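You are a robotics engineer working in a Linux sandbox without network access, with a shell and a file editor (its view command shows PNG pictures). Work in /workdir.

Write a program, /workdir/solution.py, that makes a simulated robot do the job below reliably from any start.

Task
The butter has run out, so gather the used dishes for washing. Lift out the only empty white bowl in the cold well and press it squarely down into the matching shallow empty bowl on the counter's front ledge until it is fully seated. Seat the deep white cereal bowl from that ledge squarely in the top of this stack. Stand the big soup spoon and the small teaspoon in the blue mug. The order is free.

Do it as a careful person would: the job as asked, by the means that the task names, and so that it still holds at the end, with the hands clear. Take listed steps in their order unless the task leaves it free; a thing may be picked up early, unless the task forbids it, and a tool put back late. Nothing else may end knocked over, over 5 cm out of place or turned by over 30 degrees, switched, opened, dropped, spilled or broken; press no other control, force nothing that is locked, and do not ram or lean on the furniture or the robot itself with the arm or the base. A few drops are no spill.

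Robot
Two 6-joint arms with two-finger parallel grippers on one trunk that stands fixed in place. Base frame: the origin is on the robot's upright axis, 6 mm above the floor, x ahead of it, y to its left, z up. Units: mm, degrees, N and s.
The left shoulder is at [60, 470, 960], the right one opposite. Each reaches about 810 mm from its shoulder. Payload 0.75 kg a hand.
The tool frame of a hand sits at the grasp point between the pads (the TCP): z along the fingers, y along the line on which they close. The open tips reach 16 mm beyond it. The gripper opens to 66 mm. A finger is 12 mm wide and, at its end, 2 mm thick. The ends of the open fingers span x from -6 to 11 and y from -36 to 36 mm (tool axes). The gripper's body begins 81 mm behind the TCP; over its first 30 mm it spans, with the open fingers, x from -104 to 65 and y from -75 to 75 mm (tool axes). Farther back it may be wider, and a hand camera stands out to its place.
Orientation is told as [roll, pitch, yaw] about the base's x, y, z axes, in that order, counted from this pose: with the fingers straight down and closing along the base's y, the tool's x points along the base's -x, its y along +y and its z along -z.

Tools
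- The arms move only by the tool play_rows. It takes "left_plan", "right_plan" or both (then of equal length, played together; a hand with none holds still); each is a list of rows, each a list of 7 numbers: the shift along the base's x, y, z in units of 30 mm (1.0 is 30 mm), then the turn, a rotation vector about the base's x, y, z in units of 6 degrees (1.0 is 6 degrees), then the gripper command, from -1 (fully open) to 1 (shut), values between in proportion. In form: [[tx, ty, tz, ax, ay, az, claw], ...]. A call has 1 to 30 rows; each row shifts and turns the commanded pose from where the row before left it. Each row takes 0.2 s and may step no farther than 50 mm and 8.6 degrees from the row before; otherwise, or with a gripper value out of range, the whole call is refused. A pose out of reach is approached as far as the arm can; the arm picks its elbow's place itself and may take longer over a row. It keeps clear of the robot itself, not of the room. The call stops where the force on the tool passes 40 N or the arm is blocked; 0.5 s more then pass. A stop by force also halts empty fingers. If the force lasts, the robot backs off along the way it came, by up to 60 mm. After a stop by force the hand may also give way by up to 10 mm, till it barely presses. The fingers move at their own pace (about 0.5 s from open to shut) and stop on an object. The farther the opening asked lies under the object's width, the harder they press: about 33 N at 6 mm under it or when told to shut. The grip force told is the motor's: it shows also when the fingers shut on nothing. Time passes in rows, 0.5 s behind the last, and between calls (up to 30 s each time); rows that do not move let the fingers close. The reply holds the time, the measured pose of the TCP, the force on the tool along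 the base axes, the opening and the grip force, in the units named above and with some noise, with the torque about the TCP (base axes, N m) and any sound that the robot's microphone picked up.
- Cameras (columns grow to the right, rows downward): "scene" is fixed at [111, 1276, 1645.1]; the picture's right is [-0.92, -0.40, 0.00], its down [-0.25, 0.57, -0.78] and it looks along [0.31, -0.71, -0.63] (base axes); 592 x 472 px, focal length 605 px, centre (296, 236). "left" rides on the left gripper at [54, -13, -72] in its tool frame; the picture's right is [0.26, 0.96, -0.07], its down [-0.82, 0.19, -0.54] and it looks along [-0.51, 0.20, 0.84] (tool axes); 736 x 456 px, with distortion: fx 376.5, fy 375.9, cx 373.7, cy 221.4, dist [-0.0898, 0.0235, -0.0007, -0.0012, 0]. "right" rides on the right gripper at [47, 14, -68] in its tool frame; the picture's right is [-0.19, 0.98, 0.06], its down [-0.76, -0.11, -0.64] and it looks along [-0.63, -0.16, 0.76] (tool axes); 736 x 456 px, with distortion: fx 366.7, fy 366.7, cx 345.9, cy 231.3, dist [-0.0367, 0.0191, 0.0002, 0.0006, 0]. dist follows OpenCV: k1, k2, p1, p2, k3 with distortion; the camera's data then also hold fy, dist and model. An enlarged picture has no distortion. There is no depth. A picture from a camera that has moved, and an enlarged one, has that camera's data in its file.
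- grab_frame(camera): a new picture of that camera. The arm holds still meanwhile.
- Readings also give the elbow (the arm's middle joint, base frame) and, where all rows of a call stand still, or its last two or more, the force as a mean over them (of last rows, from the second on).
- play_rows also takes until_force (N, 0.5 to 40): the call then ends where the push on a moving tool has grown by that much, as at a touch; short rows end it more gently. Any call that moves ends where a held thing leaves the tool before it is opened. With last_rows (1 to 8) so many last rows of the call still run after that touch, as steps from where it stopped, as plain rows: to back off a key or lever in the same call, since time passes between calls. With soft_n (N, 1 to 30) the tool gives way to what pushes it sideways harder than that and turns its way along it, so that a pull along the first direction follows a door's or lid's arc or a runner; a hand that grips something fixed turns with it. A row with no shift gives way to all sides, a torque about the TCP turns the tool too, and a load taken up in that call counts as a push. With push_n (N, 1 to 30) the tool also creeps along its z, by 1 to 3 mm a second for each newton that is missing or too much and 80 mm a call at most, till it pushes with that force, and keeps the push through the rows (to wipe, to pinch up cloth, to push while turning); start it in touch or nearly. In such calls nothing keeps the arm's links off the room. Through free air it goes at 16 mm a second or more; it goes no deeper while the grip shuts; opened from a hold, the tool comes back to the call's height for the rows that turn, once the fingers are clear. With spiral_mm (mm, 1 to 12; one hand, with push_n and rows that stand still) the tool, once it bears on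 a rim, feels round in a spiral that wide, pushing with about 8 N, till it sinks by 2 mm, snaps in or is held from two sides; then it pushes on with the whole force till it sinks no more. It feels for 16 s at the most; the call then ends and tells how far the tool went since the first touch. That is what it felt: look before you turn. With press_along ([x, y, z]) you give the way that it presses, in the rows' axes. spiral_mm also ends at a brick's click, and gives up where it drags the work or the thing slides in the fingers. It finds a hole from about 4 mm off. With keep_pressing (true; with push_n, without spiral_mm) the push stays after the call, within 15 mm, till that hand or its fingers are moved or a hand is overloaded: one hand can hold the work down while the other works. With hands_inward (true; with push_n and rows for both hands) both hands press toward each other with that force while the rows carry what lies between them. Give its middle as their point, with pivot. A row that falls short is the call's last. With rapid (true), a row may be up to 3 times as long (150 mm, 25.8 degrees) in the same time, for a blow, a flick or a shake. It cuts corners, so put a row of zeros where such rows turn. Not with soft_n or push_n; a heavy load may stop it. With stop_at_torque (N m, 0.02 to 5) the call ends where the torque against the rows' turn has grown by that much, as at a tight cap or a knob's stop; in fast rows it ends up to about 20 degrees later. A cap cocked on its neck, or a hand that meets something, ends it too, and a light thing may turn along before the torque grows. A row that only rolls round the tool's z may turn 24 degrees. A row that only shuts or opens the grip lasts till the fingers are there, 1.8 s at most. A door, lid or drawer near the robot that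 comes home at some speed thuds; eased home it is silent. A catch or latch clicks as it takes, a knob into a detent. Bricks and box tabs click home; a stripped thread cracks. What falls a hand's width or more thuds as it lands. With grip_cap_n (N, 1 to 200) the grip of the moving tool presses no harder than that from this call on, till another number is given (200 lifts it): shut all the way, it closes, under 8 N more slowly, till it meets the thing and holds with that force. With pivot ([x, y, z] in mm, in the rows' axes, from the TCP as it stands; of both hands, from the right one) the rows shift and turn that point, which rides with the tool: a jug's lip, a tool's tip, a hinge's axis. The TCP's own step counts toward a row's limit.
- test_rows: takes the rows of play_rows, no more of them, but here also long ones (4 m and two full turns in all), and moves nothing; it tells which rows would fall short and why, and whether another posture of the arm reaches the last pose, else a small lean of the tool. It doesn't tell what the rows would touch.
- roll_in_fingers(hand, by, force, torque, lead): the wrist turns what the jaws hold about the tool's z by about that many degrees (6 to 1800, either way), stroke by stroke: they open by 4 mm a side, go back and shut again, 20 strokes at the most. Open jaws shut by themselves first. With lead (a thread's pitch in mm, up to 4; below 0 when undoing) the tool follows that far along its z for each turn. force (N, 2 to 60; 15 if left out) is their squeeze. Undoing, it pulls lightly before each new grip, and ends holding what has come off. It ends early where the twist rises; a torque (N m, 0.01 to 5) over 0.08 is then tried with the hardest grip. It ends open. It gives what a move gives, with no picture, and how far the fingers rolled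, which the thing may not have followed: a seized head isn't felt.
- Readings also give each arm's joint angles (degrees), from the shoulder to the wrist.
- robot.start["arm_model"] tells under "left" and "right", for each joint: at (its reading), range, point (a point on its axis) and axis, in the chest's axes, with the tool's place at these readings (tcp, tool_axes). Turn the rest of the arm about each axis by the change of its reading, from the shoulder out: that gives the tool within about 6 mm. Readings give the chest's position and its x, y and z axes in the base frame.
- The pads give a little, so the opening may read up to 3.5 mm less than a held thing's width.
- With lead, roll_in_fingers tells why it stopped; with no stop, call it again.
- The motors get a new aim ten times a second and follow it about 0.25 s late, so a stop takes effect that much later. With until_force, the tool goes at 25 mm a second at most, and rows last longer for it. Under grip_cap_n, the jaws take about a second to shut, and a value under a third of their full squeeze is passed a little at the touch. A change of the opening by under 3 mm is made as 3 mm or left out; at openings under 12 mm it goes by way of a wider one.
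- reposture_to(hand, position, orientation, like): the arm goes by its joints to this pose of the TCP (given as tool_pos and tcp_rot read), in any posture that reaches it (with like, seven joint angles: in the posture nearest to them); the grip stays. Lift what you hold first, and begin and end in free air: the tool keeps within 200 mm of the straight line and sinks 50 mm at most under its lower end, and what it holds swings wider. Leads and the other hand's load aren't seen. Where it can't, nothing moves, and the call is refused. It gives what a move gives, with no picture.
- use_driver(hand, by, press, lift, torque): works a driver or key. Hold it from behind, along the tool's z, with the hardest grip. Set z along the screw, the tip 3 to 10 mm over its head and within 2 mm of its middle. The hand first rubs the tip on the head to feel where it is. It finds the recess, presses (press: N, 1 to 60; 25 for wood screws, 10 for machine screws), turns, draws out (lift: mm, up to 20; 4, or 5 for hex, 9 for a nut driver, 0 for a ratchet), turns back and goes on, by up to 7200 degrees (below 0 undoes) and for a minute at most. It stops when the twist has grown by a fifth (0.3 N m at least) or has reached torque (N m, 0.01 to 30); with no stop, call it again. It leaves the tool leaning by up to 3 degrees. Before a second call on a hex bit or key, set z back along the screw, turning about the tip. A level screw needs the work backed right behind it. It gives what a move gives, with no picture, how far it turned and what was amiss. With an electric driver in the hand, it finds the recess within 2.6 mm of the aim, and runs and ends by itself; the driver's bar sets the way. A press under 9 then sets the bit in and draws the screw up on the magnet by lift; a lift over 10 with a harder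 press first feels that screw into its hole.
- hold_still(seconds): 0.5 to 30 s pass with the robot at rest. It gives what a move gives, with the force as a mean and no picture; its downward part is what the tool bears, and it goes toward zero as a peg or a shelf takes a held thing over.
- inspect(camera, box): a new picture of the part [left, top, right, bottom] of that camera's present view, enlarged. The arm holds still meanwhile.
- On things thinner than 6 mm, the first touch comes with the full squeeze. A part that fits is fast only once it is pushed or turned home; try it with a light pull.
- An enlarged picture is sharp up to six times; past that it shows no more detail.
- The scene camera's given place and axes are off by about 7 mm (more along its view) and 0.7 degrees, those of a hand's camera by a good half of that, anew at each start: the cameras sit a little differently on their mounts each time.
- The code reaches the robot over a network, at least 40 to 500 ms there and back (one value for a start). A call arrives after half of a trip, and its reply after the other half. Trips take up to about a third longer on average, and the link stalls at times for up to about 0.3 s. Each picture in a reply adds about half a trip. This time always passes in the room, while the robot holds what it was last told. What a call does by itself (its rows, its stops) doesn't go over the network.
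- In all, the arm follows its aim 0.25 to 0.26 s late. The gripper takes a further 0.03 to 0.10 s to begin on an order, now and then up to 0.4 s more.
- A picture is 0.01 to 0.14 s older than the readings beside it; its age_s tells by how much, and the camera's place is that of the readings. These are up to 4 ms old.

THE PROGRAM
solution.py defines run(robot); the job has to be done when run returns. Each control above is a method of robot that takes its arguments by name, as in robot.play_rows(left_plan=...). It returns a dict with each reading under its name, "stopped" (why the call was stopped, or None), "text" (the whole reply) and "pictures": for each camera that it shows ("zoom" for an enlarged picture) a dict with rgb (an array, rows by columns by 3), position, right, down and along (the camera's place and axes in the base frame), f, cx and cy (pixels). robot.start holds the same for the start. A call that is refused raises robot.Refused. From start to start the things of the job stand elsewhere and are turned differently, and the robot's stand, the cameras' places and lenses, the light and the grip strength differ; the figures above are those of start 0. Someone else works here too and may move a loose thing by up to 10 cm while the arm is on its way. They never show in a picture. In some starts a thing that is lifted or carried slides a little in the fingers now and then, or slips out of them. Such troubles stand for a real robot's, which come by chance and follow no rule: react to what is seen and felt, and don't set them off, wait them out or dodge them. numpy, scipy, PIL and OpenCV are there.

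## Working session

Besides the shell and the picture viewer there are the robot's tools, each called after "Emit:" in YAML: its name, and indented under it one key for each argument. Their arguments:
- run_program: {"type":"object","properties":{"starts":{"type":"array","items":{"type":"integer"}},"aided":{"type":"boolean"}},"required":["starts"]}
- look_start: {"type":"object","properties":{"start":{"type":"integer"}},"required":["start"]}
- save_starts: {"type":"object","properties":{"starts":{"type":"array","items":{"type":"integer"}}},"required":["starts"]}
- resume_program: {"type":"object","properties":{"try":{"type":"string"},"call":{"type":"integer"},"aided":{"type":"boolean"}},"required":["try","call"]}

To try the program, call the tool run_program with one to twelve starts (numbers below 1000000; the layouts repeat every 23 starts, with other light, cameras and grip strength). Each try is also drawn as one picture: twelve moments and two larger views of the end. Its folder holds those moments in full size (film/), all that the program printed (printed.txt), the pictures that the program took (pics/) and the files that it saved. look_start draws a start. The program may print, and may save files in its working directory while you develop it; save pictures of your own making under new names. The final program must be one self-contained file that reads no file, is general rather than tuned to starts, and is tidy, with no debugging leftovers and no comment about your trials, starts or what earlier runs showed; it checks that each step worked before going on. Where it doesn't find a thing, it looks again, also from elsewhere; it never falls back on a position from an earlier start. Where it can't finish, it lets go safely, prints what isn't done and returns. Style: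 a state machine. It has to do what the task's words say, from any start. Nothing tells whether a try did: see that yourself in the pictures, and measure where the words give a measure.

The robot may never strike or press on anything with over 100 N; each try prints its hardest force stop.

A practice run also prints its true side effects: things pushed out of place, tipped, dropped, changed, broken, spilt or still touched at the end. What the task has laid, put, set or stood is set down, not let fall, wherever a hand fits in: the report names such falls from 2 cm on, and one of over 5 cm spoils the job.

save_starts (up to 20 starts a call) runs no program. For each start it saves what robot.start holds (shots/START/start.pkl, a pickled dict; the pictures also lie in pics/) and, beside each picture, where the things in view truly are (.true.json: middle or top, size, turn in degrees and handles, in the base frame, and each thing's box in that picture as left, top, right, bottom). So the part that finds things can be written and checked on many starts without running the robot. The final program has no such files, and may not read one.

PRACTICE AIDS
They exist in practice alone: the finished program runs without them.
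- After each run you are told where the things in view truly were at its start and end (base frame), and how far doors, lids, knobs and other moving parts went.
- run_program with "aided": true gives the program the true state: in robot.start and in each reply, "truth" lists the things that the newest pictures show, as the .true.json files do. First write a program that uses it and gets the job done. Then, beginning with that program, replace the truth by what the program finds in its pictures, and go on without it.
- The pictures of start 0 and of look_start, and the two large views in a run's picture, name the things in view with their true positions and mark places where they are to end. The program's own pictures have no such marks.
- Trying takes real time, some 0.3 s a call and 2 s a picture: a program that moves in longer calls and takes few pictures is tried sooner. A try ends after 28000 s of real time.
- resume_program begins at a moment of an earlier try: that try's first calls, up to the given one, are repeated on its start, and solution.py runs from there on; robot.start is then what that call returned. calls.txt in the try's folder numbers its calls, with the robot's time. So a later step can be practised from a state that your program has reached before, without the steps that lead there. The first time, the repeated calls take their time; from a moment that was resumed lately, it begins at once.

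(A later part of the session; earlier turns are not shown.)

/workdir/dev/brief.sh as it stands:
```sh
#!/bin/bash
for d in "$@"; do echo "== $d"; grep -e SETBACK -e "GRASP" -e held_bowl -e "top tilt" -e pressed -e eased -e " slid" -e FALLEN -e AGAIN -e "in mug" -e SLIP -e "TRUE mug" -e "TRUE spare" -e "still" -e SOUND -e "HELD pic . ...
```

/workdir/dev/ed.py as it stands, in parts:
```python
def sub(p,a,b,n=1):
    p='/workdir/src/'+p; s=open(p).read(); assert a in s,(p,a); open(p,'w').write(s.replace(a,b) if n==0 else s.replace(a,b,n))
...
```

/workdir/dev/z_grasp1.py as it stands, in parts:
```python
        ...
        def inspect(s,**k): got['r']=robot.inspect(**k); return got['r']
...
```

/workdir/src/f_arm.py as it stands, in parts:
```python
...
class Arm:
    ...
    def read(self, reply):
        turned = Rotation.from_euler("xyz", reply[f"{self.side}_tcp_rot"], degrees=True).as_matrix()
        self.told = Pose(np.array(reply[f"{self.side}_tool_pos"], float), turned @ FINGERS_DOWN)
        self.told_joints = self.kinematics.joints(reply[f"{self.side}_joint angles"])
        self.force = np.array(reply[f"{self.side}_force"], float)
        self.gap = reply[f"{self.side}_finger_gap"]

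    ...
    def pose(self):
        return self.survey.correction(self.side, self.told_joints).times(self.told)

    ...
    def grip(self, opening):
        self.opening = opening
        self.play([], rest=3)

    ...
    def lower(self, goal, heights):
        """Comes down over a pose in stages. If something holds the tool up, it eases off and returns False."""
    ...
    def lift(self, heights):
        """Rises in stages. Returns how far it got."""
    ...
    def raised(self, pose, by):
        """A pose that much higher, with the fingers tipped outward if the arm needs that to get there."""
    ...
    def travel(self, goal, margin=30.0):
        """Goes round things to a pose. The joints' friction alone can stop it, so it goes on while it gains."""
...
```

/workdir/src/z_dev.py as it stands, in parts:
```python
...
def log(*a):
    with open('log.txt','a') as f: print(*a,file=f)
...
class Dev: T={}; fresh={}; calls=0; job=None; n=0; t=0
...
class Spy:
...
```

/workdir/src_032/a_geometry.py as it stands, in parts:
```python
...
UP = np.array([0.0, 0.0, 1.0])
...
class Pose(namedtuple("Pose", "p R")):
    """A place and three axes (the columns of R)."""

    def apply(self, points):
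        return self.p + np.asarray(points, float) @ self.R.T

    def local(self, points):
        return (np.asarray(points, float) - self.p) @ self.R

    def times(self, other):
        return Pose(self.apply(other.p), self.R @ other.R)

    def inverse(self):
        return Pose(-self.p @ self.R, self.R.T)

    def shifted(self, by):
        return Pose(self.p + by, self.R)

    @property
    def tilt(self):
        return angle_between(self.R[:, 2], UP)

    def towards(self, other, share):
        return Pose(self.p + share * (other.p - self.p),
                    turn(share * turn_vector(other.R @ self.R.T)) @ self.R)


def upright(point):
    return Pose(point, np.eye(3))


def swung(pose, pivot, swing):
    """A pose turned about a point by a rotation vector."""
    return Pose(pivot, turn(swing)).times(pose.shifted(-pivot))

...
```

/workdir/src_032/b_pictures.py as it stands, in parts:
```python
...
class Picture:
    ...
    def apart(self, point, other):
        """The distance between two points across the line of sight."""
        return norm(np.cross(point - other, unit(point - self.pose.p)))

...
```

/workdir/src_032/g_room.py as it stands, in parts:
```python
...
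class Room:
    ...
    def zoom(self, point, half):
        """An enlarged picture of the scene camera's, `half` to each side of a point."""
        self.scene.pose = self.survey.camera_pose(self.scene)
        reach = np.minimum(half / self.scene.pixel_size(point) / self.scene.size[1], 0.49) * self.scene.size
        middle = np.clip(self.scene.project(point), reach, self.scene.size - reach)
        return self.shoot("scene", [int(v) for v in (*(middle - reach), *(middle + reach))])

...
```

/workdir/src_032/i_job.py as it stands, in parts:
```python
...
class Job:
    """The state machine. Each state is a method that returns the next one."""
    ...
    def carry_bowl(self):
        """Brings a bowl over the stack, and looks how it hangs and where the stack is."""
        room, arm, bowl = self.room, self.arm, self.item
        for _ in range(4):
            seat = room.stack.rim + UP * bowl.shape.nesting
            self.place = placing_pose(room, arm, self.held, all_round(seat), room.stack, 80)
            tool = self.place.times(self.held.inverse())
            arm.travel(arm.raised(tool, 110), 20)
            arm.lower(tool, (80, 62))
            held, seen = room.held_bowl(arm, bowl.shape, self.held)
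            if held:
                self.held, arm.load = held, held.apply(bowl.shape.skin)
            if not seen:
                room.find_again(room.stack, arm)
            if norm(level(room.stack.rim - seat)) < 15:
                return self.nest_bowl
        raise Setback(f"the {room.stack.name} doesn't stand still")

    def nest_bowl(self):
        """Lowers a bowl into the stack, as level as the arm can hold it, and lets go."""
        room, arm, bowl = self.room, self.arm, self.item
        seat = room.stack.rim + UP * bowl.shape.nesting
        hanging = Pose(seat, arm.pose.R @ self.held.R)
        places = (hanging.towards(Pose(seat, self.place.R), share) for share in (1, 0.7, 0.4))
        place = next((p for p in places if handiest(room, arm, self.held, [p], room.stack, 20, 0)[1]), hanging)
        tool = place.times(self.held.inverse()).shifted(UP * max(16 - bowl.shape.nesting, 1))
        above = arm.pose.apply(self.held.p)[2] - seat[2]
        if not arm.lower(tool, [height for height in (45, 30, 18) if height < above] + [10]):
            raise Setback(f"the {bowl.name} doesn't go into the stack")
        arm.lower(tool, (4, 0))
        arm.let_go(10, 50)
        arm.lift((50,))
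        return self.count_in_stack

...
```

```bash
cd /workdir && cat > dev/cereal.py <<'EOF'
import re,sys,glob
for f in sorted(glob.glob('/workdir/runs/*/log.txt')):
    run=f.split('/')[-2]
    if run<sys.argv[1]: continue
    t=open(f).read()
    for m in re.finditer(r'  ERR ([^\n]*)\n  GRASP ([^\n]*)\nSTATE take_bowl cereal(.*?)(?=STATE (nest|recover))',t,re.S):
        err=re.search(r'cere\d+ (\[[^\]]*\])',m.group(1))
        g=re.search(r'clear \S+ (\[[^\]]*\]) fingers (\[[^\]]*\]).*turns (\[[^\]]*\])',m.group(2))
        gaps=re.findall(r'gap ([\d.]+)',m.group(3))
        gaps=[x for x in gaps if float(x)<30]
        eased=re.search(r'eased (\S+)',m.group(3))
        held=re.search(r'in tool (\[[^\]]*\]) tilt (\S+) (\S+)',m.group(3))
        shut=re.search(r'[lr] 0  at (\[[^\]]*\]) err +F (\[[^\]]*\])',m.group(3))
        if not gaps: continue
        print(run,'*' if float(gaps[0])>6 else ' ',err and err.group(1),'eased',eased and eased.group(1),'F',shut and shut.group(2),gaps[0],gaps[-1],held and held.groups())
EOF
python dev/cereal.py 020 | sed -E 's/ +/ /g' | sort -k2,2 -s | awk '{print}' | head -100
```

```text
020_start53 * [-7. -0.1 3.9] eased -2.4 F [ 6.2 8.1 -0.5] 9.9 10.1 ('[ 8.8 0.4 -2.6]', '0.2', '1')
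020_start54 * [-4.3 -0.1 1.3] eased -2.3 F [-1. -0.5 4. ] 10.0 9.6 ('[ 5.4 4.5 -3.9]', '0.1', '1')
020_start55 * [1.7 2.1 1.8] eased -0.9 F [-24. -14.7 -3.1] 10.8 10.8 ('[-5.1 2.9 -3. ]', '0.4', '1')
020_start56 * [ 3.2 -0.6 1.5] eased -2.2 F [-0.3 -1.3 -2.4] 10.2 10.2 ('[ 2.5 2.8 -3.8]', '0.4', '1')
020_start57 * [-6.7 -1.8 5.3] eased -4.2 F [2.6 2.1 5.7] 9.7 9.9 ('[ 2.1 -4.9 -4.6]', '0.3', '6')
020_start58 * [ 2.9 -4.8 -0.1] eased -3.1 F [4.6 0.2 4.9] 10.9 10.9 ('[-6.6 -1.2 2.7]', '0.2', '2')
020_start59 * [ 9.3 -3.8 3.2] eased -3.0 F [ 1.6 -2.3 5.8] 11.2 11.2 ('[-7.1 5.5 0.3]', '0.3', '0')
020_start60 * [ 2.2 -1.4 -0.4] eased -0.1 F [1.9 0.9 2.2] 11.1 11.1 ('[-5.5 -4.1 1.8]', '0.2', '0')
020_start61 * [ 1.5 -1.6 -1. ] eased -2.3 F [21.9 -1.6 -0.5] 9.8 9.8 ('[-0. 2.7 0.5]', '0.4', '1')
020_start62 * [-5.5 -1. 3.8] eased -6.3 F [13.9 3.8 0.9] 9.8 10.3 ('[ 1.7 -2. -10. ]', '0.3', '5')
021_start63 * [-1.7 0.4 4.4] eased -2.6 F [2.5 1.8 5.3] 9.9 9.9 ('[-0.2 1.8 -3.5]', '0.2', '1')
021_start64 * [-1.6 -4.3 5.3] eased -3.0 F [24.3 12.8 1.8] 10.8 10.8 ('[-3.1 -6.6 -3.8]', '0.3', '3')
021_start65 * [-1.2 -0.3 3. ] eased -1.5 F [21. 23.9 4.2] 9.9 3.1 ('[ -6.7 -2.3 -11.9]', '0.2', '1')
021_start66 * [-6.8 -1.6 0.7] eased -2.5 F [4.3 5.7 6.7] 9.8 10.1 ('[ 5.5 3.3 -4.2]', '0.3', '4')
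021_start67 * [ 4.6 1.2 -0.4] eased -0.5 F [10.5 6.8 1.4] 9.9 9.9 ('[-10.5 3.5 1.8]', '0.1', '1')
021_start68 * [6.8 1.5 6.6] eased -2.9 F [ 1.9 -1.5 5.7] 9.9 9.9 ('[-7.5 -4.8 -5.1]', '0.1', '1')
021_start69 * [ 2.2 4.1 -0.3] eased -3.3 F [19. 24.1 0.9] 9.9 9.2 ('[-10.9 -0.8 -2.1]', '0.4', '3')
021_start70 * [ 0.4 -4.7 4.5] eased 0.8 F [6.1 3. 1.5] 11.1 11.1 ('[-0.4 -2. -0.9]', '0.4', '1')
021_start71 * [ 1.1 -5.3 4.5] eased 0.2 F [ 9.3 12.5 1.5] 9.4 3.0 ('[ 0.6 -5.7 -7. ]', '0.2', '0')
021_start72 * [-2.3 -0. 3.4] eased -3.6 F [5.5 0.2 5.1] 10.9 10.4 ('[-5.8 3.1 -2. ]', '0.4', '3')
021_start73 * [-0.1 -5. 3.1] eased -3.5 F [-1.3 -0.2 2.7] 9.8 9.8 ('[-3.3 -2.3 1.2]', '0.1', '2')
021_start74 * [ 1.1 2.3 -2.3] eased -3.4 F [1.4 0.8 4.7] 9.9 9.9 ('[0.9 6.1 1.4]', '0.5', '1')
023_start75 * [2.1 1.3 3.4] eased -3.6 F [-1.3 -1.4 2.4] 9.8 10.4 ('[-0.2 -2.1 -7.6]', '0.2', '6')
023_start76 * [-7.9 2.8 1.8] eased -3.1 F [10.8 15.2 -0.1] 10.1 2.9 ('[ 4.7 5.9 -15.3]', '0.2', '4')
023_start77 * [-1.9 1.6 0.6] eased -2.7 F [-0.6 -1. 2.9] 9.9 9.9 ('[ 1.9 -4.2 -0.7]', '0.1', '0')
023_start78 * [ 2. -1.7 5.1] eased 0.6 F [13.3 9.4 5.6] 10.8 10.8 ('[-1. 0.1 -1.2]', '0.1', '0')
023_start79 * [0.4 1.4 2.3] eased -2.1 F [-1.8 -4.3 0.2] 9.9 3.0 ('[ -2.8 2.6 -11. ]', '0.4', '1')
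023_start80 * [-7.2 -2.7 4. ] eased 0.3 F [2.6 1. 4. ] 10.2 3.4 ('[-1.8 -7.5 -3.6]', '0.4', '3')
023_start81 * [ 2.3 -2.8 4.1] eased -6.6 F [19.9 0. -0.3] 10.7 10.4 ('[-2.5 -1.2 -5.4]', '0.4', '3')
023_start82 * [13.8 -1.5 7.3] eased -2.3 F [25.4 -7.4 0.3] 9.0 9.0 ('[-8.6 6.2 -1. ]', '0.2', '2')
023_start83 * [1.6 2.6 0.6] eased -2.9 F [-3. -1.9 2.4] 11.1 11.1 ('[-6.6 -0.8 0. ]', '0.1', '1')
023_start84 * [ 2.2 -2.2 -0.6] eased -2.0 F [27.8 -3.3 2.5] 9.2 3.0 ('[ 0.2 -1.8 -3.2]', '0.2', '1')
023_start85 * [-0.9 -3.8 1.3] eased -3.5 F [3.3 1.6 5.1] 10.9 10.9 ('[ 3.7 -6. -2.5]', '0.1', '2')
023_start86 * [ 0.1 -4. 3.4] eased -2.5 F [0.5 0. 3.5] 9.8 9.8 ('[-3. 1.8 -0.6]', '0.5', '1')
024_start77 * [-1.9 1.9 -1.4] eased -4.8 F [2.7 2. 3.3] 9.9 10.2 ('[ 2.1 -1.2 -2.1]', '0.4', '4')
024_start84 * [ 2.1 -1.1 0.8] eased -3.8 F [28. -4.1 2.1] 10.0 3.0 ('[-1.2 -1.9 -9.1]', '0.2', '0')
024_start85 * [-1.5 -3.4 -0. ] eased -3.2 F [-2. -4.1 1.8] 9.8 9.8 ('[4.7 2.6 0.4]', '0.6', '0')
032_start113 * [4.4 1.3 4.2] eased -2.2 F [ 0.3 -1.6 -0.3] 10.9 10.4 ('[-7. -3. -2.8]', '0.5', '2')
032_start77 * [-3. 2.4 3.2] eased -0.6 F [1.6 0.1 3.9] 10.8 10.8 ('[ 1.4 5.4 -4.5]', '0.2', '0')
032_start87 * [-6.1 0.7 6.6] eased -4.7 F [17.8 11.8 1.1] 11.1 11.1 ('[ 1.5 -2.9 -8.1]', '0.3', '0')
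032_start88 * [-3.3 0.8 5.3] eased -2.0 F [17.2 19.3 1.8] 9.9 9.9 ('[-6. 3.9 -1.8]', '0.2', '2')
032_start89 * [-7.4 -1.2 1.1] eased -3.4 F [3.1 4.9 6. ] 10.2 10.2 ('[4.6 4. 1.8]', '0.2', '2')
032_start90 * [2.5 2.3 4.4] eased -1.4 F [21.9 18.1 2.3] 10.8 10.8 ('[-10.8 4. -4.3]', '0.8', '0')
032_start91 * [ 5.8 -1.7 3.4] eased -3.6 F [1.7 0.2 5. ] 9.9 9.9 ('[-4.2 -2.5 -1.8]', '0.4', '2')
032_start92 * [-1.5 4.4 1.9] eased -2.9 F [22. 27.7 3.3] 9.9 9.9 ('[-5.7 1.9 2.2]', '0.5', '3')
032_start93 * [-1.5 -2.7 2. ] eased -3.8 F [3.4 4.5 0.1] 9.9 9.9 ('[-2.6 -1.1 -1.4]', '0.5', '1')
032_start94 * [ 2.5 -4.3 2.9] eased -0.4 F [-15.6 -19.4 0.2] 9.6 9.6 ('[-0.7 -1.3 1.5]', '0.1', '1')
032_start95 * [-2.5 -1.4 4.7] eased -4.2 F [4.5 0.7 5.1] 10.7 10.7 ('[-5.7 3.9 -4.6]', '0.4', '2')
032_start96 * [-0.2 -3.6 4.6] eased -4.6 F [9.7 2.4 5.1] 10.1 10.1 ('[ 0.8 -4.5 -5.2]', '0.4', '4')
035_start111 * [ 2.3 -6.8 5.4] eased -2.4 F [23.4 27.8 7.1] 9.8 9.8 ('[-4.5 -3.6 -1. ]', '0.3', '2')
035_start78 * [ 1.7 -1.4 5.8] eased 0.3 F [-1.7 0.2 -0.4] 10.8 0.0 None
035_start78 * [ 1.5 -0.6 5.8] eased -3.2 F [3.9 1.3 6.8] 9.7 9.7 ('[-4.6 0.6 -3.5]', '0.1', '2')
035_start85 * [-0.7 -4.8 0.4] eased -2.9 F [-12.2 -6.5 -5.5] 10.9 10.9 ('[-0. -6.1 -1.8]', '0.4', '1')
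035_start90 * [2.8 1.7 4.6] eased -1.9 F [28.7 22.3 3.1] 10.8 10.8 ('[-10.4 3.6 -3.9]', '0.1', '0')
035_start91 * [ 6.7 -0.6 3. ] eased -4.3 F [-4. 1.4 0.9] 10.1 10.1 ('[-7.3 1.6 0.4]', '0.1', '4')
035_start94 * [ 3. -4.8 2. ] eased -4.5 F [-6.9 -8. 0.7] 9.6 9.6 ('[-4.3 -1.7 2.4]', '0.7', '4')
035_start96 * [-0.9 -3.5 5.1] eased -3.8 F [-3. -1.1 3.8] 9.8 4.3 ('[ -4.5 -5.6 -18.7]', '0.1', '1')
035_start96 * [ 0.2 -2.9 5.5] eased -0.6 F [31.1 6.5 4.4] 9.4 3.5 ('[-4. -7.8 -8.7]', '0.1', '3')
035_start97 * [-0.1 -0.7 1.6] eased -4.0 F [0.6 0.5 6.9] 9.8 9.8 ('[-0.3 3. -0.9]', '0.3', '0')
035_start98 * [1.9 0. 6.9] eased -3.5 F [-9.3 -9.3 -5.1] 10.8 10.8 ('[-5. 0.9 -6. ]', '0.5', '1')
035_start99 * [-2.3 -2. 1.6] eased -2.5 F [19.1 27.3 3.6] 10.0 10.0 ('[ 7.4 -4.2 -1.6]', '0.2', '1')
```

```bash
cd /workdir && sed -n 1,60p src/c_vessels.py; grep -n "FINGER" -A8 src/b_pictures.py | head -40
```

```text
# ------------------------------------------------------------------ bowls and mug in pictures

AROUND = heading(np.arange(0, 360, 3.0))
SWINGS = np.vstack([ZERO, 7 * AROUND[::20], 15 * AROUND[::12], 24 * AROUND[::8]])


class Vessel:
    """The shape of something round. Its place is the middle of its rim."""

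    def __init__(self, radius, height, lip, wall=(), slant=0.0, bite=0.0, nesting=0.0):
        self.radius, self.height, self.depth = radius, height, height - 6
        self.slant = slant  # of the wall just under the rim
        self.bite = bite  # how far the fingertips should reach past the rim
        self.nesting = nesting  # how far its rim stands over that of a shallow bowl in which it is seated
        bend = np.radians(np.linspace(-60, 170, 24))
        rings = [np.column_stack([radius - lip + lip * np.cos(bend), lip * np.sin(bend) - lip])]
        if wall:
            levels = np.linspace(-height, -2 * lip, len(wall) + 1)
            z = np.linspace(levels[0], levels[-1], 25)
            rings.append(np.column_stack([PchipInterpolator(levels, [*wall, radius - 0.6 * lip])(z), z]))
        self.profile = np.vstack(rings)
        radii = [*(wall or [radius]), radius]
        self.skin = np.vstack([AROUND[::5] * r + UP * z
                               for r, z in zip(radii, np.linspace(-height, 0, len(radii)))])

    def nested_in(self, lower):
        """The shape of the stack that it makes when seated in another."""
        stack = copy.copy(self)
        stack.height = lower.height + self.nesting
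        stack.profile = np.vstack([self.profile, lower.profile - [0, self.nesting]])
        stack.skin = np.vstack([self.skin, lower.skin - UP * self.nesting])
        return stack

    def outline(self, pose, eye):
        """Points of the outline as seen from `eye`, and their outward normals."""
        eye = pose.local(eye)
        r, z = self.profile.T
        slope = np.arctan2(r - (AROUND @ eye)[:, None], eye[2] - z)
        ring, slope = slope.argmax(1), slope.max(1)[:, None]
        points = AROUND * r[ring, None] + UP * z[ring, None]
        return pose.apply(points), (AROUND * np.cos(slope) + UP * np.sin(slope)) @ pose.R.T


SHALLOW = Vessel(75.8, 49.5, 2.8, (31, 48.2, 58.5, 66.3), 26, 19, 8)
DEEP = Vessel(75.0, 68.5, 1.0, (34, 49.9, 63.8, 71.5), 19, 26, 25)
MUG = Vessel(39.0, 95.0, 0.5)

# A vessel as one picture shows it. `support` is the share of the seen outline that has an edge on it,
# `seen` the share in view; the misfit of a small change d (shift, tilt) is `gain @ d - rest`.
Fit = namedtuple("Fit", "pose support seen gain rest")


def edge_offsets(picture, points, normals, reach, pixel):
    """For each outline point: how far out the clearest edge lies, its strength, and if it is seen."""
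    step = max(pixel / 2, reach / 24)
    offsets = np.arange(-int(reach / step) - 2, int(reach / step) + 3) * step
    lines = points[:, None] + normals[:, None] * offsets[:, None]
    along = unit(np.roll(points, 1, 0) - np.roll(points, -1, 0))[:, None]
    tone = np.mean([picture.sample(picture.tone, lines + along * s) for s in (-1.2, 0, 1.2)], 0)
    strength = norm(gaussian_filter1d(tone, 1.3, axis=1, order=1, mode="nearest"))
4:FINGER = np.array([[16, -4, 9, 0, 3], [-45, -23, 27, 6, 28], [-80, -19, 21, 9, 30]], float)
5-
6-
7-def finger_sections(gap, count):
8-    """Corners of `count` cross-sections of each finger, shaped (finger, section, corner, xyz)."""
9:    zs = np.linspace(FINGER[0, 0], FINGER[-1, 0], count)
10:    cuts = np.column_stack([np.interp(-zs, -FINGER[:, 0], column) for column in FINGER.T])
11-    finger = cuts[:, [[1, 3, 0], [1, 4, 0], [2, 3, 0], [2, 4, 0]]] + [0, gap / 2, 0]
12-    return np.array([finger, finger * [1, -1, 1]])
13-
14-
15-def blur(image, sigma):
16-    return cv2.GaussianBlur(image, (0, 0), sigma)
17-
18-
```

```bash
cd /workdir && cat > solution.py <<'EOF'
def run(robot):
    def show(tag):
        r = robot.inspect(camera="scene", box=[330, 100, 560, 283])
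        print(tag, [(t['name'], t['centre'], t['tilt'], t['foot_top_z']) for t in r['truth'] if t['name'] in ('cereal bowl',)])
    print(robot.start['left_finger_gap'], robot.start['left_tool_pos'], robot.start['left_grasp_force'])
    show('a')
    for k in range(3):
        r = robot.play_rows(left_plan=[[0, 0, 0.4, 0, 0, 0, 1]] * 3)
        print(r['left_finger_gap'], r['left_tool_pos'], r['left_grasp_force'])
        show('up')
    for k in range(8):
        r = robot.play_rows(left_plan=[[0, 0, -0.35, 0, 0, 0, 1]] * 2)
        print(r['left_finger_gap'], r['left_tool_pos'], r['left_force'])
        show('down')
        if r['left_tool_pos'][2] < robot.start['left_tool_pos'][2] - 35: break
EOF
```

```text
(no output)
```

Emit:
resume_program:
  try: "035_start96"
  call: 74
  aided: true

```text
start 96: the program ran to its end; ended at 134 s after 23 calls; force stops 4, the hardest at 40 N; side effects: cereal bowl is still touched; picture: runs/036_start96/film.png
truly, at the start (base frame, mm): butter bowl middle [715.0, 315.0, 800.0], turned -91.0 degrees; spare bowl top [500.0, 294.0, 915.0], turned -97.0 degrees; cereal bowl middle [518.0, 474.0, 943.0], turned 100.0 degrees; butter bowl top [715.0, 315.0, 781.0], turned -91.0 degrees; soup spoon middle [368.0, 107.0, 919.0], turned 78.0 degrees; mug top [523.0, 62.0, 916.0], turned 82.0 degrees; teaspoon middle [543.0, -170.0, 917.0], turned 108.0 degrees; spare bowl middle [500.0, 294.0, 934.0], turned -97.0 degrees; mug middle [525.0, 80.0, 957.0], turned 82.0 degrees; fridge switch middle [318.0, 93.0, 802.0], turned to 10.0 degrees (shut -10.0, open 10.0); glass cupboard drawer middle [486.0, -531.0, 789.0], slid to 0.0 (shut 0.0, open 475.0); cold well thermostat middle [343.0, 527.0,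 800.0], turned to -25.0 degrees (shut -75.0, open 75.0)
truly, at the end (base frame, mm): butter bowl middle [500.0, 295.0, 945.0], turned -28.0 degrees; spare bowl top [499.0, 295.0, 915.0], turned -97.0 degrees; cereal bowl middle [516.0, 474.0, 945.0], turned 96.0 degrees; butter bowl top [500.0, 295.0, 926.0], turned -28.0 degrees; soup spoon middle [368.0, 107.0, 919.0], turned 78.0 degrees; mug top [523.0, 62.0, 916.0], turned 82.0 degrees; teaspoon middle [543.0, -170.0, 917.0], turned 108.0 degrees; cooling switch middle [356.0, 612.0, 802.0], turned to 10.0 degrees (shut -10.0, open 10.0); cold well thermostat middle [343.0, 527.0, 800.0], turned to -25.0 degrees (shut -75.0, open 75.0); spare bowl middle [499.0, 295.0, 934.0], turned -97.0 degrees; canopy light switch middle [362.0, 686.0, 802.0], turned to 10.0 degrees (shut -10.0, open 10.0); serving fork middle [691.0, 468.0, 793.0], turned -111.0 degrees; ham slice middle [738.0, 515.0, 782.0], its own corners [[697.0, 492.0, 776.0], [721.0, 465.0, 776.0], [789.0, 501.0, 777.0], [781.0, 536.0, 779.0]], 71% lying open; ham platter middle [739.0, 571.0, 782.0], turned -94.0 degrees; ham slice middle [744.0, 542.0, 781.0], its own corners [[700.0, 523.0, 776.0], [729.0, 488.0, 776.0], [789.0, 511.0, 776.0], [788.0, 555.0, 778.0]], 73% lying open; ham slice middle [742.0, 492.0, 780.0], its own corners [[698.0, 472.0, 776.0], [725.0, 437.0, 778.0], [794.0, 467.0, 779.0], [787.0, 511.0, 778.0]], 76% lying open
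truly, parts that move: fridge switch turns from -10 (shut) to 10 (open) degrees: 10 at the start, 10 to 10 on the way, 10 at the end; glass cupboard drawer slides from 0 (shut) to 475 (open) mm: 0 at the start, 0 to 0 on the way, 0 at the end; cold well thermostat turns from -75 (shut) to 75 (open) degrees: -25 at the start, -25 to -25 on the way, -25 at the end; cooling switch turns from -10 (shut) to 10 (open) degrees: 10 at the start, 10 to 10 on the way, 10 at the end; canopy light switch turns from -10 (shut) to 10 (open) degrees: 10 at the start, 10 to 10 on the way, 10 at the end; fridge thermostat turns from -75 (shut) to 75 (open) degrees: -25 at the start, -25 to -25 on the way, -25 at the end
19.9 [496.5, 542.9, 1013.2] 0.6
a [('cereal bowl', [510.0, 491.0, 957.0], 31, [883.0, 1031.0])]
19.1 [497.6, 543.9, 1054.1] 22.0
up [('cereal bowl', [510.0, 492.0, 997.0], 31, [923.0, 1070.0])]
19.1 [495.2, 544.4, 1100.0] 22.2
up [('cereal bowl', [508.0, 494.0, 1042.0], 32, [969.0, 1115.0])]
19.1 [494.5, 545.2, 1138.7] 21.8
up [('cereal bowl', [506.0, 496.0, 1080.0], 32, [1008.0, 1153.0])]
19.1 [500.3, 544.9, 1106.6] [26.7, 7.9, 10.3]
down [('cereal bowl', [511.0, 494.0, 1048.0], 31, [974.0, 1122.0])]
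19.1 [501.5, 545.0, 1085.9] [26.4, 8.1, 8.5]
down [('cereal bowl', [513.0, 494.0, 1028.0], 31, [954.0, 1102.0])]
19.1 [500.6, 544.3, 1063.3] [24.6, 5.4, 4.6]
down [('cereal bowl', [513.0, 493.0, 1005.0], 31, [932.0, 1079.0])]
19.1 [498.3, 544.9, 1042.2] [24.8, 5.9, 4.4]
down [('cereal bowl', [511.0, 493.0, 985.0], 31, [911.0, 1058.0])]
19.1 [497.1, 544.0, 1022.4] [24.0, 8.1, 1.6]
down [('cereal bowl', [511.0, 493.0, 965.0], 31, [891.0, 1039.0])]
5.5 [495.9, 544.2, 1004.1] [20.7, 7.8, 3.0]
down [('cereal bowl', [514.0, 482.0, 951.0], 15, [897.0, 1005.0])]
3.5 [495.3, 544.1, 986.3] [17.4, 5.6, 1.5]
down [('cereal bowl', [516.0, 474.0, 946.0], 4, [906.0, 985.0])]
3.1 [494.2, 546.4, 978.0] [13.8, 7.4, 14.0]
down [('cereal bowl', [516.0, 474.0, 945.0], 3, [907.0, 983.0])]
```

```bash
cd /workdir && cp -r src src_035 && python - <<'EOF'
import sys
sys.path.insert(0,'/workdir/dev')
from ed import *
import inspect
print(inspect.getsource(sub))
EOF
cat dev/ed.py; sed -n 60,178p src/c_vessels.py
```

```text
def sub(p,a,b,n=1):
    p='/workdir/src/'+p; s=open(p).read(); assert a in s,(p,a); open(p,'w').write(s.replace(a,b) if n==0 else s.replace(a,b,n))


def sub(p,a,b,n=1):
    p='/workdir/src/'+p; s=open(p).read(); assert a in s,(p,a); open(p,'w').write(s.replace(a,b) if n==0 else s.replace(a,b,n))
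def between(p,a,b,new):
    p='/workdir/src/'+p; s=open(p).read(); i=s.index(a); j=s.index(b,i) if b else len(s); open(p,'w').write(s[:i]+new+s[j:])
    strength = norm(gaussian_filter1d(tone, 1.3, axis=1, order=1, mode="nearest"))
    crest = (strength[:, 1:-1] >= strength[:, :-2]) & (strength[:, 1:-1] > strength[:, 2:])
    best = 1 + (crest * (strength * np.exp(-0.7 * (offsets / reach) ** 2))[:, 1:-1]).argmax(1)
    before, at, after = (strength[np.arange(len(points)), best + k] for k in (-1, 0, 1))
    between = np.clip(0.5 * (before - after) / np.minimum(before - 2 * at + after, -1e-6), -1, 1)
    return offsets[best] + between * step, at * pixel / step, picture.sees(lines).all(1)


def fit_vessel(picture, shape, guess, reach=7.0, shift=(60, 60, 40), tilt=2.0, pivot=None):
    """Snaps a shape to the edges round a pose that may be off by `shift`, and by `tilt` about a pivot."""
    pivot = guess.p if pivot is None else pivot
    pixel = picture.pixel_size(guess.p)
    noise = max(0.5 * pixel, 0.3)
    prior = np.diag(np.array([*shift, tilt, tilt]) ** -2.0)
    pose, state = guess, np.zeros(5)
    for share in (1, 0.7, 0.5, 0.3, 0.2, 0.2):
        width = max(reach * share, 2.2 * pixel, 1.5)
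        points, normals = shape.outline(pose, picture.pose.p)
        offsets, strength, seen = edge_offsets(picture, points, normals, width, pixel)
        usable = seen & (strength > 0.08)
        if usable.sum() < 20:
            return None
        levers = np.cross(points - pivot - state[:3], normals)
        slopes, change = np.column_stack([normals, np.radians(levers[:, :2])]), np.zeros(5)
        for scale in np.geomspace(width / 2, max(noise, width / 8), 6):
            weight = usable / (1 + ((offsets - slopes @ change) / scale) ** 2) ** 2 / (3 * noise) ** 2
            change = np.linalg.solve(slopes.T * weight @ slopes + prior,
                                     slopes.T * weight @ offsets - prior @ state)
        state += change
        pose = Pose(pivot + state[:3], turn([*state[3:], 0])).times(guess.shifted(-pivot))
    misfit = offsets - slopes @ change
    basis, gain = np.linalg.qr(slopes * np.sqrt(weight)[:, None])
    support = (usable & (np.abs(misfit) < 1.5 * noise)).sum() / seen.sum()
    return Fit(pose, support, seen.mean(), gain, basis.T @ (misfit * np.sqrt(weight)))


def fit_tilted(picture, shape, guess, pivot, shift, support, slides=(ZERO,)):
    """The best fit of a shape that may have swung any way about a pivot, and slid, or None."""
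    rated = []
    for slide, swing in itertools.product(slides, SWINGS):
        hinge = pivot + slide / 2
        fit = fit_vessel(picture, shape, swung(guess.shifted(slide), hinge, swing), 9, shift, 8, hinge)
        if fit and fit.seen > 0.3 and fit.support > support:
            rated.append(((fit.support - 0.3) * fit.seen - norm(slide) / 250, fit))
    return top_rated(rated)


def ring_candidates(picture, shape, centre, half, rise, count, swing=ZERO):
    """Scores and poses of likely rims within `half` of centre and `rise` of its plane, the best first.

    The plane is level, but for the rotation vector `swing`.
    """
    picture = copy.copy(picture)
    picture.pose = swung(picture.pose, centre, -swing)
    step = max(shape.radius / 45, 0.8 * picture.pixel_size(centre))
    grid = plane_grid(centre, half + 1.2 * shape.radius, step)
    field = blur(edge_field(picture, grid, 0.08), 1.0)
    drop = picture.pose.p[2] - centre[2]
    if drop < 2 * rise + 20:
        return []
    rises = np.linspace(-rise, rise, 2 * int(rise / drop * shape.radius / step + 0.5) + 1)
    rises -= rises.mean()
    scores = np.array([match_outline(field, AROUND * shape.radius * drop / (drop - r) / step, AROUND)
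                       for r in rises])
    best, heights = scores.max(0) * (np.abs(grid - centre).max(2) <= half), centre[2] + rises[scores.argmax(0)]
    return [(best[cell], swung(upright(picture.onto(grid[cell], heights[cell])), centre, swing))
            for cell in peaks(best, int(0.5 * shape.radius / step), count)]


def is_empty(picture, shape, pose):
    """Whether a bowl's inside looks plain rather than patchy."""
    points = pose.apply(np.linspace(0.1, 0.85, 12)[:, None, None] * shape.radius * AROUND)
    shade, seen = np.log(picture.sample(picture.rgb, points) + 8), picture.sees(points)
    pairs = seen & np.roll(seen, 4, 1)
    return pairs.any() and np.abs(shade - np.roll(shade, 4, 1))[pairs].mean() < 0.11


def bowls_in(picture, shapes, centre, half):
    """Scores and fits of bowls with rims at about the height of centre, the best first."""
    found = []
    for score, pose in ring_candidates(picture, shapes[0], centre, half, 30, 8):
        fits = [fit_vessel(picture, shape, pose) for shape in shapes if score > 0.25]
        fit = max(filter(None, fits), key=lambda f: f.support, default=None)
        if fit and fit.seen > 0.55 and abs(fit.pose.p[2] - centre[2]) < 60:
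            found.append((score / fit.seen * (1 + fit.support) / 2, fit))
    return sorted(found, key=lambda entry: -entry[0])


def fallen_bowls_in(picture, shape, centre, half):
    """Yields the fits of empty bowls round centre, however they lie; the level ones come first."""
    for swing in SWINGS:
        for _, pose in ring_candidates(picture, shape, centre, half, 55, 4, swing):
            fit = fit_vessel(picture, shape, pose, 9, tilt=8)
            if fit and fit.seen > 0.55 and fit.support > 0.7 and is_empty(picture, shape, fit.pose):
                yield fit


def wall_blueness(picture, rim):
    facing = heading(bearing(picture.pose.p - rim) + np.arange(-60, 61, 10.0)) * MUG.radius
    points = rim + facing - UP * np.arange(20, 85, 10)[:, None, None]
    colours = picture.sample(picture.rgb, points)[picture.sees(points)]
    return np.median(blueness(colours)) if len(colours) else 0.0


def mug_in(picture, centre, half):
    """The fit of the mug-sized ring with the bluest wall under it, or None."""
    grid = plane_grid(centre - UP * MUG.height / 2, half, 6.0)
    blue = blur(np.maximum(blueness(picture.sample(blur(picture.rgb, 1.5), grid)), 0), 3)
    best, best_score = None, 0.03
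    for cell in peaks(blue, 21, 4):
        for score, pose in ring_candidates(picture, MUG, grid[cell] + UP * MUG.height / 2, 70, 25, 2):
            fit = fit_vessel(picture, MUG, pose, 5.0)
            if fit and fit.seen > 0.55 and fit.support > 0.55:
                score *= fit.support * (wall_blueness(picture, fit.pose.p) + 0.05)
                if score > best_score:
                    best, best_score = fit, score
    return best
```

```bash
cd /workdir && python - <<'EOF'
import sys
sys.path.insert(0,'/workdir/dev')
from ed import *
sub('i_job.py','''            arm.travel(arm.raised(tool, 110), 20)
            arm.lower(tool, (80, 62))
''','''            if not self.wedged:
                arm.travel(arm.raised(tool, 110), 20)
            if self.wedged:
                return self.regrip_bowl
            arm.lower(tool, (80, 62))
''')
sub('i_job.py','''    def nest_bowl(self):
''','''    @property
    def wedged(self):
        """Whether a bowl has swung down in the fingers, so that its wall holds them far apart."""
        return self.arm.gap > self.item.shape.bite / 2

    def regrip_bowl(self):
        """Squeezes a bowl that has swung down. If that doesn't right it, it goes back to be taken anew."""
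        arm = self.arm
        arm.grip(0)
        if not self.wedged:
            return self.carry_bowl
        arm.load = arm.pose.local(arm.pose.times(self.held).apply(self.item.shape.skin) - UP * 40)
        return self.put_back

    def nest_bowl(self):
''')
EOF
sed -n 1,110p src/a_geometry.py | grep -n "def local" -A4; ./build.sh && python dev/lint.py | tail
```

```text
85:    def local(self, points):
86-        return (np.asarray(points, float) - self.p) @ self.R
87-
88-    def times(self, other):
89-        return Pose(self.apply(other.p), self.R @ other.R)
2223 solution.py
no doc: ['run']
2096 lines
```

Emit:
run_program:
  starts: [96]
  aided: true

```text
start 96: the program ran to its end; ended at 322 s after 201 calls; force stops 7, the hardest at 40 N; side effects: none; picture: runs/037_start96/film.png
truly, at the start (base frame, mm): butter bowl middle [715.0, 315.0, 800.0], turned -91.0 degrees; spare bowl top [500.0, 294.0, 915.0], turned -97.0 degrees; cereal bowl middle [518.0, 474.0, 943.0], turned 100.0 degrees; butter bowl top [715.0, 315.0, 781.0], turned -91.0 degrees; soup spoon middle [368.0, 107.0, 919.0], turned 78.0 degrees; mug top [523.0, 62.0, 916.0], turned 82.0 degrees; teaspoon middle [543.0, -170.0, 917.0], turned 108.0 degrees; spare bowl middle [500.0, 294.0, 934.0], turned -97.0 degrees; mug middle [525.0, 80.0, 957.0], turned 82.0 degrees; fridge switch middle [318.0, 93.0, 802.0], turned to 10.0 degrees (shut -10.0, open 10.0); glass cupboard drawer middle [486.0, -531.0, 789.0], slid to 0.0 (shut 0.0, open 475.0); cold well thermostat middle [343.0, 527.0, 800.0], turned to -25.0 degrees (shut -75.0, open 75.0)
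truly, at the end (base frame, mm): butter bowl middle [490.0, 298.0, 944.0], turned -34.0 degrees; cereal bowl middle [490.0, 298.0, 959.0], turned 75.0 degrees; soup spoon middle [533.0, 32.0, 995.0], turned 124.0 degrees; mug top [523.0, 62.0, 916.0], turned 82.0 degrees; teaspoon middle [548.0, 74.0, 984.0], turned -143.0 degrees; spare bowl middle [490.0, 298.0, 934.0], turned -96.0 degrees; glass cupboard drawer middle [486.0, -531.0, 789.0], slid to 0.0 (shut 0.0, open 475.0)
truly, parts that move: fridge switch turns from -10 (shut) to 10 (open) degrees: 10 at the start, 10 to 10 on the way, 10 at the end; glass cupboard drawer slides from 0 (shut) to 475 (open) mm: 0 at the start, 0 to 0 on the way, 0 at the end; cold well thermostat turns from -75 (shut) to 75 (open) degrees: -25 at the start, -25 to -25 on the way, -25 at the end; cooling switch turns from -10 (shut) to 10 (open) degrees: 10 at the start, 10 to 10 on the way, 10 at the end; kitchen scale tare button slides from 0 (shut) to 2 (open) mm: -0 at the start, -0 to -0 on the way, -0 at the end; fridge thermostat turns from -75 (shut) to 75 (open) degrees: -25 at the start, -25 to -25 on the way, -25 at the end
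All done.
```

```bash
cd /workdir && bash dev/brief.sh 037_start96; python dev/gaps.py 037; grep -n "STATE" runs/037_start96/log.txt | sed -n 1,14p
```

```text
== 037_start96

 GRASP left 13 clear 11 [711.8 385.3 824.6] turns [8.6 8.8] ; eased -4.6 [-13.5 0.7 2.4]; gap 7.0 ;  [ 5.2 -7.9 -5.2] tilt 0.4 10; held_bowl (([1.5, 2.2, 0.6]), (9.6)) ; base moved [-10. 4. 0.] yaw -96.0 tilt 0; top tilt [ 3. -1.1] true 3; eased -1.3 [ 2.9 -0.7 7.3]; top tilt [ 0.4 -0.6] true 1; pressed 18 at -1.1; top tilt [-0.1 -0.2] true 0;
 GRASP left 32 clear 37 [499.6 538.5 971.9] turns [0. 0.] ; eased -4.6 [5.1 2.4 6.7]; gap 9.8 ;  [-4.7 -1. -0.8] tilt 0.3 1; held_bowl (([ 4.7, -2.6, -1.9]), (2.3)) ; top tilt [0. 1.4] true 1; pressed 18 at 1.4; top tilt [-0.4 1.3] true 1;
 GRASP right 44 clear 80 [ 552.4 -205.4 929.4] turns [-0. 0.] ; gap 7.0 ; slid 0.68 side 0.98 along -0 pitch 2 ERR 2 0; in mug True teaspoon err [-6.1 5.8 -4.2] yaw -9.0;
 GRASP left 60 clear 53 [361.5 62.6 928.9] turns [ 0. -0.] ; gap 9.0 ; slid 0.69 side 0.84 along -3 pitch 2 ERR 8 2; in mug True soup spoon err [-3.1 -3.7 -0.8] yaw -10.0;
037_start96 butter 7.0 4.3 C 4.3 3.9 N 3.9 3.5
2
1:STATE look_round  call 0 t 0 cpu 0
24:STATE find_bowl butter bowl call 18 t 29.2 cpu 4
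29:STATE take_bowl butter bowl call 20 t 34.0 cpu 6
47:STATE carry_bowl butter bowl call 36 t 58.3 cpu 6
59:STATE nest_bowl butter bowl call 42 t 68.7 cpu 7
69:STATE square_bowl butter bowl call 51 t 80.5 cpu 7
85:STATE press_bowl butter bowl call 69 t 103.5 cpu 7
96:STATE find_bowl cereal bowl call 77 t 120.7 cpu 8
102:STATE take_bowl cereal bowl call 79 t 124.0 cpu 10
115:STATE carry_bowl cereal bowl call 90 t 138.0 cpu 10
125:STATE nest_bowl cereal bowl call 94 t 142.9 cpu 11
135:STATE square_bowl cereal bowl call 103 t 154.6 cpu 11
140:STATE press_bowl cereal bowl call 105 t 157.6 cpu 12
151:STATE find_spoon teaspoon call 113 t 174.9 cpu 12
```

```bash
cd /workdir && cp src/z_dev.py /tmp/z_dev_keep.py && cat >> src/z_dev.py <<'EOF'
SWING={'butter bowl':1,'cereal bowl':1}
_pick=Job.pick_up
def pick(self,points,heights,carry):
    if SWING.get(self.item.name):
        SWING[self.item.name]=0; arm=self.arm
        arm.grip(0); arm.load=self.held.apply(points)
        arm.lift((22,)); arm.grip(13 if self.item.name[0]=='b' else 18); arm.lift((12,24)); arm.grip(0); log('  INJECTED SWING gap',arm.gap)
        self.room.zoom(arm.pose.p,150)
        heights=[h-40 for h in heights if h>45]
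    return _pick(self,points,heights,carry)
Job.pick_up=pick
def run(robot):
    Dev.job=Job(Spy(robot))
    for k in Dev.job.room.spoons: del Dev.job.todo[k]
    Dev.job.run()
EOF
./build.sh
```

```text
2238 solution.py
```

Emit:
run_program:
  starts: [96,97,93]
  aided: true

```text
start 96: the program ran to its end; ended at 290 s after 201 calls; force stops 13, the hardest at 40 N; side effects: none; picture: runs/038_start96/film.png
truly, at the start (base frame, mm): butter bowl middle [715.0, 315.0, 800.0], turned -91.0 degrees; spare bowl top [500.0, 294.0, 915.0], turned -97.0 degrees; cereal bowl middle [518.0, 474.0, 943.0], turned 100.0 degrees; butter bowl top [715.0, 315.0, 781.0], turned -91.0 degrees; soup spoon middle [368.0, 107.0, 919.0], turned 78.0 degrees; mug top [523.0, 62.0, 916.0], turned 82.0 degrees; teaspoon middle [543.0, -170.0, 917.0], turned 108.0 degrees; spare bowl middle [500.0, 294.0, 934.0], turned -97.0 degrees; mug middle [525.0, 80.0, 957.0], turned 82.0 degrees; fridge switch middle [318.0, 93.0, 802.0], turned to 10.0 degrees (shut -10.0, open 10.0); glass cupboard drawer middle [486.0, -531.0, 789.0], slid to 0.0 (shut 0.0, open 475.0); cold well thermostat middle [343.0, 527.0, 800.0], turned to -25.0 degrees (shut -75.0, open 75.0)
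truly, at the end (base frame, mm): butter bowl middle [501.0, 296.0, 944.0], turned -38.0 degrees; spare bowl top [500.0, 295.0, 915.0], turned -93.0 degrees; cereal bowl middle [501.0, 296.0, 960.0], turned -72.0 degrees; butter bowl top [501.0, 296.0, 926.0], turned -38.0 degrees; soup spoon middle [368.0, 107.0, 919.0], turned 78.0 degrees; mug top [523.0, 62.0, 916.0], turned 82.0 degrees; teaspoon middle [543.0, -170.0, 917.0], turned 108.0 degrees; spare bowl middle [500.0, 295.0, 934.0], turned -93.0 degrees; glass cupboard drawer middle [486.0, -531.0, 789.0], slid to 0.0 (shut 0.0, open 475.0)
truly, parts that move: fridge switch turns from -10 (shut) to 10 (open) degrees: 10 at the start, 10 to 10 on the way, 10 at the end; glass cupboard drawer slides from 0 (shut) to 475 (open) mm: 0 at the start, 0 to 0 on the way, 0 at the end; cold well thermostat turns from -75 (shut) to 75 (open) degrees: -25 at the start, -25 to -25 on the way, -25 at the end; cooling switch turns from -10 (shut) to 10 (open) degrees: 10 at the start, 10 to 10 on the way, 10 at the end
Setback: the left hand has lost its hold
Setback: the left hand has lost its hold
All done.

start 97: the program ran to its end; ended at 230 s after 154 calls; force stops 1, the hardest at 40 N; side effects: none; picture: runs/038_start97/film.png
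truly, at the start (base frame, mm): butter bowl middle [709.0, 300.0, 784.0], turned -91.0 degrees; spare bowl top [496.0, 231.0, 899.0], turned -85.0 degrees; cereal bowl middle [478.0, 411.0, 927.0], turned 97.0 degrees; butter bowl top [709.0, 300.0, 765.0], turned -91.0 degrees; soup spoon middle [447.0, -198.0, 902.0], turned -95.0 degrees; mug top [567.0, 3.0, 900.0], turned 57.0 degrees; teaspoon middle [409.0, -19.0, 900.0], turned 128.0 degrees; spare bowl middle [496.0, 231.0, 918.0], turned -85.0 degrees; fridge thermostat middle [344.0, -68.0, 783.0], turned to -25.0 degrees (shut -75.0, open 75.0); fridge switch middle [344.0, 18.0, 785.0], turned to 10.0 degrees (shut -10.0, open 10.0); mug middle [577.0, 18.0, 940.0], turned 57.0 degrees; cold well thermostat middle [300.0, 451.0, 783.0], turned to -25.0 degrees (shut -75.0, open 75.0); cooling switch middle [300.0, 536.0, 785.0], turned to 10.0 degrees (shut -10.0, open 10.0); canopy light switch middle [294.0, 611.0, 785.0], turned to 10.0 degrees (shut -10.0, open 10.0)
truly, at the end (base frame, mm): butter bowl middle [490.0, 234.0, 926.0], turned -45.0 degrees; spare bowl top [490.0, 234.0, 899.0], turned -85.0 degrees; cereal bowl middle [490.0, 234.0, 942.0], turned 0.0 degrees; butter bowl top [490.0, 234.0, 907.0], turned -45.0 degrees; soup spoon middle [447.0, -198.0, 902.0], turned -95.0 degrees; mug top [567.0, 3.0, 900.0], turned 57.0 degrees; teaspoon middle [409.0, -19.0, 900.0], turned 128.0 degrees; spare bowl middle [490.0, 234.0, 918.0], turned -85.0 degrees; kitchen scale tare button middle [659.0, -438.0, 912.0], slid to -0.0 (shut 0.0, open 2.0)
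truly, parts that move: fridge thermostat turns from -75 (shut) to 75 (open) degrees: -25 at the start, -25 to -25 on the way, -25 at the end; fridge switch turns from -10 (shut) to 10 (open) degrees: 10 at the start, 10 to 10 on the way, 10 at the end; cold well thermostat turns from -75 (shut) to 75 (open) degrees: -25 at the start, -25 to -25 on the way, -25 at the end; cooling switch turns from -10 (shut) to 10 (open) degrees: 10 at the start, 10 to 10 on the way, 10 at the end; canopy light switch turns from -10 (shut) to 10 (open) degrees: 10 at the start, 10 to 10 on the way, 10 at the end; kitchen scale tare button slides from 0 (shut) to 2 (open) mm: -0 at the start, -0 to -0 on the way, -0 at the end
Setback: the left hand has lost its hold
Setback: the left hand has lost its hold
All done.

start 93: the program ran to its end; ended at 222 s after 149 calls; force stops 0; side effects: none; picture: runs/038_start93/film.png
truly, at the start (base frame, mm): butter bowl middle [605.0, -306.0, 783.0], turned -96.0 degrees; spare bowl top [375.0, -329.0, 899.0], turned -101.0 degrees; cereal bowl middle [416.0, -141.0, 927.0], turned -106.0 degrees; butter bowl top [605.0, -306.0, 765.0], turned -96.0 degrees; soup spoon middle [343.0, -773.0, 902.0], turned -156.0 degrees; mug top [394.0, -615.0, 900.0], turned 66.0 degrees; teaspoon middle [287.0, -593.0, 900.0], turned -133.0 degrees; side plate middle [429.0, 376.0, 933.0], turned -100.0 degrees; side plate middle [429.0, 376.0, 927.0], turned -105.0 degrees; side plate middle [429.0, 376.0, 915.0], turned -93.0 degrees; spare bowl middle [375.0, -329.0, 917.0], turned -101.0 degrees; side plate middle [429.0, 377.0, 909.0], turned -99.0 degrees; side plate middle [429.0, 376.0, 903.0], turned -113.0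 degrees; mug middle [402.0, -599.0, 940.0], turned 66.0 degrees; side plate middle [687.0, 464.0, 903.0], turned -95.0 degrees; plate cupboard drawer middle [516.0, 419.0, 772.0], slid to 0.0 (shut 0.0, open 475.0)
truly, at the end (base frame, mm): butter bowl middle [375.0, -329.0, 928.0], turned -95.0 degrees; spare bowl top [375.0, -329.0, 899.0], turned -101.0 degrees; cereal bowl middle [375.0, -328.0, 943.0], turned -97.0 degrees; butter bowl top [375.0, -329.0, 909.0], turned -95.0 degrees; soup spoon middle [343.0, -773.0, 902.0], turned -156.0 degrees; mug top [394.0, -615.0, 900.0], turned 66.0 degrees; teaspoon middle [287.0, -593.0, 900.0], turned -133.0 degrees; side plate middle [429.0, 376.0, 933.0], turned -100.0 degrees; mug middle [402.0, -599.0, 940.0], turned 66.0 degrees; side plate middle [429.0, 376.0, 927.0], turned -105.0 degrees; spare bowl middle [375.0, -329.0, 917.0], turned -101.0 degrees; side plate middle [429.0, 376.0, 915.0], turned -93.0 degrees; side plate middle [429.0, 377.0, 909.0], turned -99.0 degrees; side plate middle [429.0, 376.0, 903.0], turned -113.0 degrees; foil lid middle [550.0, -498.0, 820.0], its own corners [[521.0, -500.0, 822.0], [556.0, -528.0, 829.0], [578.0, -497.0, 818.0], [543.0, -471.0, 812.0]], 100% lying open; foil lid middle [573.0, -458.0, 824.0], its own corners [[549.0, -456.0, 809.0], [562.0, -474.0, 848.0], [597.0, -459.0, 839.0], [583.0, -442.0, 802.0]], 66% lying open
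truly, parts that move: plate cupboard drawer slides from 0 (shut) to 475 (open) mm: 0 at the start, 0 to 0 on the way, 0 at the end; cold well thermostat turns from -75 (shut) to 75 (open) degrees: -25 at the start, -25 to -25 on the way, -25 at the end
Setback: the right hand has lost its hold
Setback: the right hand has lost its hold
Setback: the cereal bowl is not seen where it was
All done.
```

```bash
cd /workdir && grep -h -e INJECTED -e regrip -e put_back runs/038_*/log.txt; python dev/gaps.py 038
```

```text
038_start93 butter 10.2 5.6 13.5 0.0
038_start93 butter 11.6 4.6 3.6 C 3.3 N 3.3
038_start93 cereal 9.9 17.8 0.0
038_start96 butter 7.4 4.7 12.9 12.5 0.0
038_start96 butter 7.0 4.7 C 4.7 4.3 N 4.3
038_start96 cereal 10.1 17.9 0.0
038_start97 butter 3.6 3.4 13.4 13.2 0.0
038_start97 cereal 9.8 18.0 0.0
12
```

```bash
cd /workdir && cp /tmp/z_dev_keep.py src/z_dev.py && cat >> src/z_dev.py <<'EOF'
SWING={'butter bowl':[0,1],'cereal bowl':[0,1]}
_pick=Job.pick_up
def pick(self,points,heights,carry):
    s=SWING.get(self.item.name)
    Dev.free=s.pop(0) if s else 99
    return _pick(self,points,heights,carry)
Job.pick_up=pick
def wedged(self):
    Dev.free-=1
    return Dev.free<0
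Job.wedged=property(wedged)
def run(robot):
    Dev.job=Job(Spy(robot))
    for k in Dev.job.room.spoons: del Dev.job.todo[k]
    Dev.job.run()
EOF
./build.sh
```

```text
2238 solution.py
```

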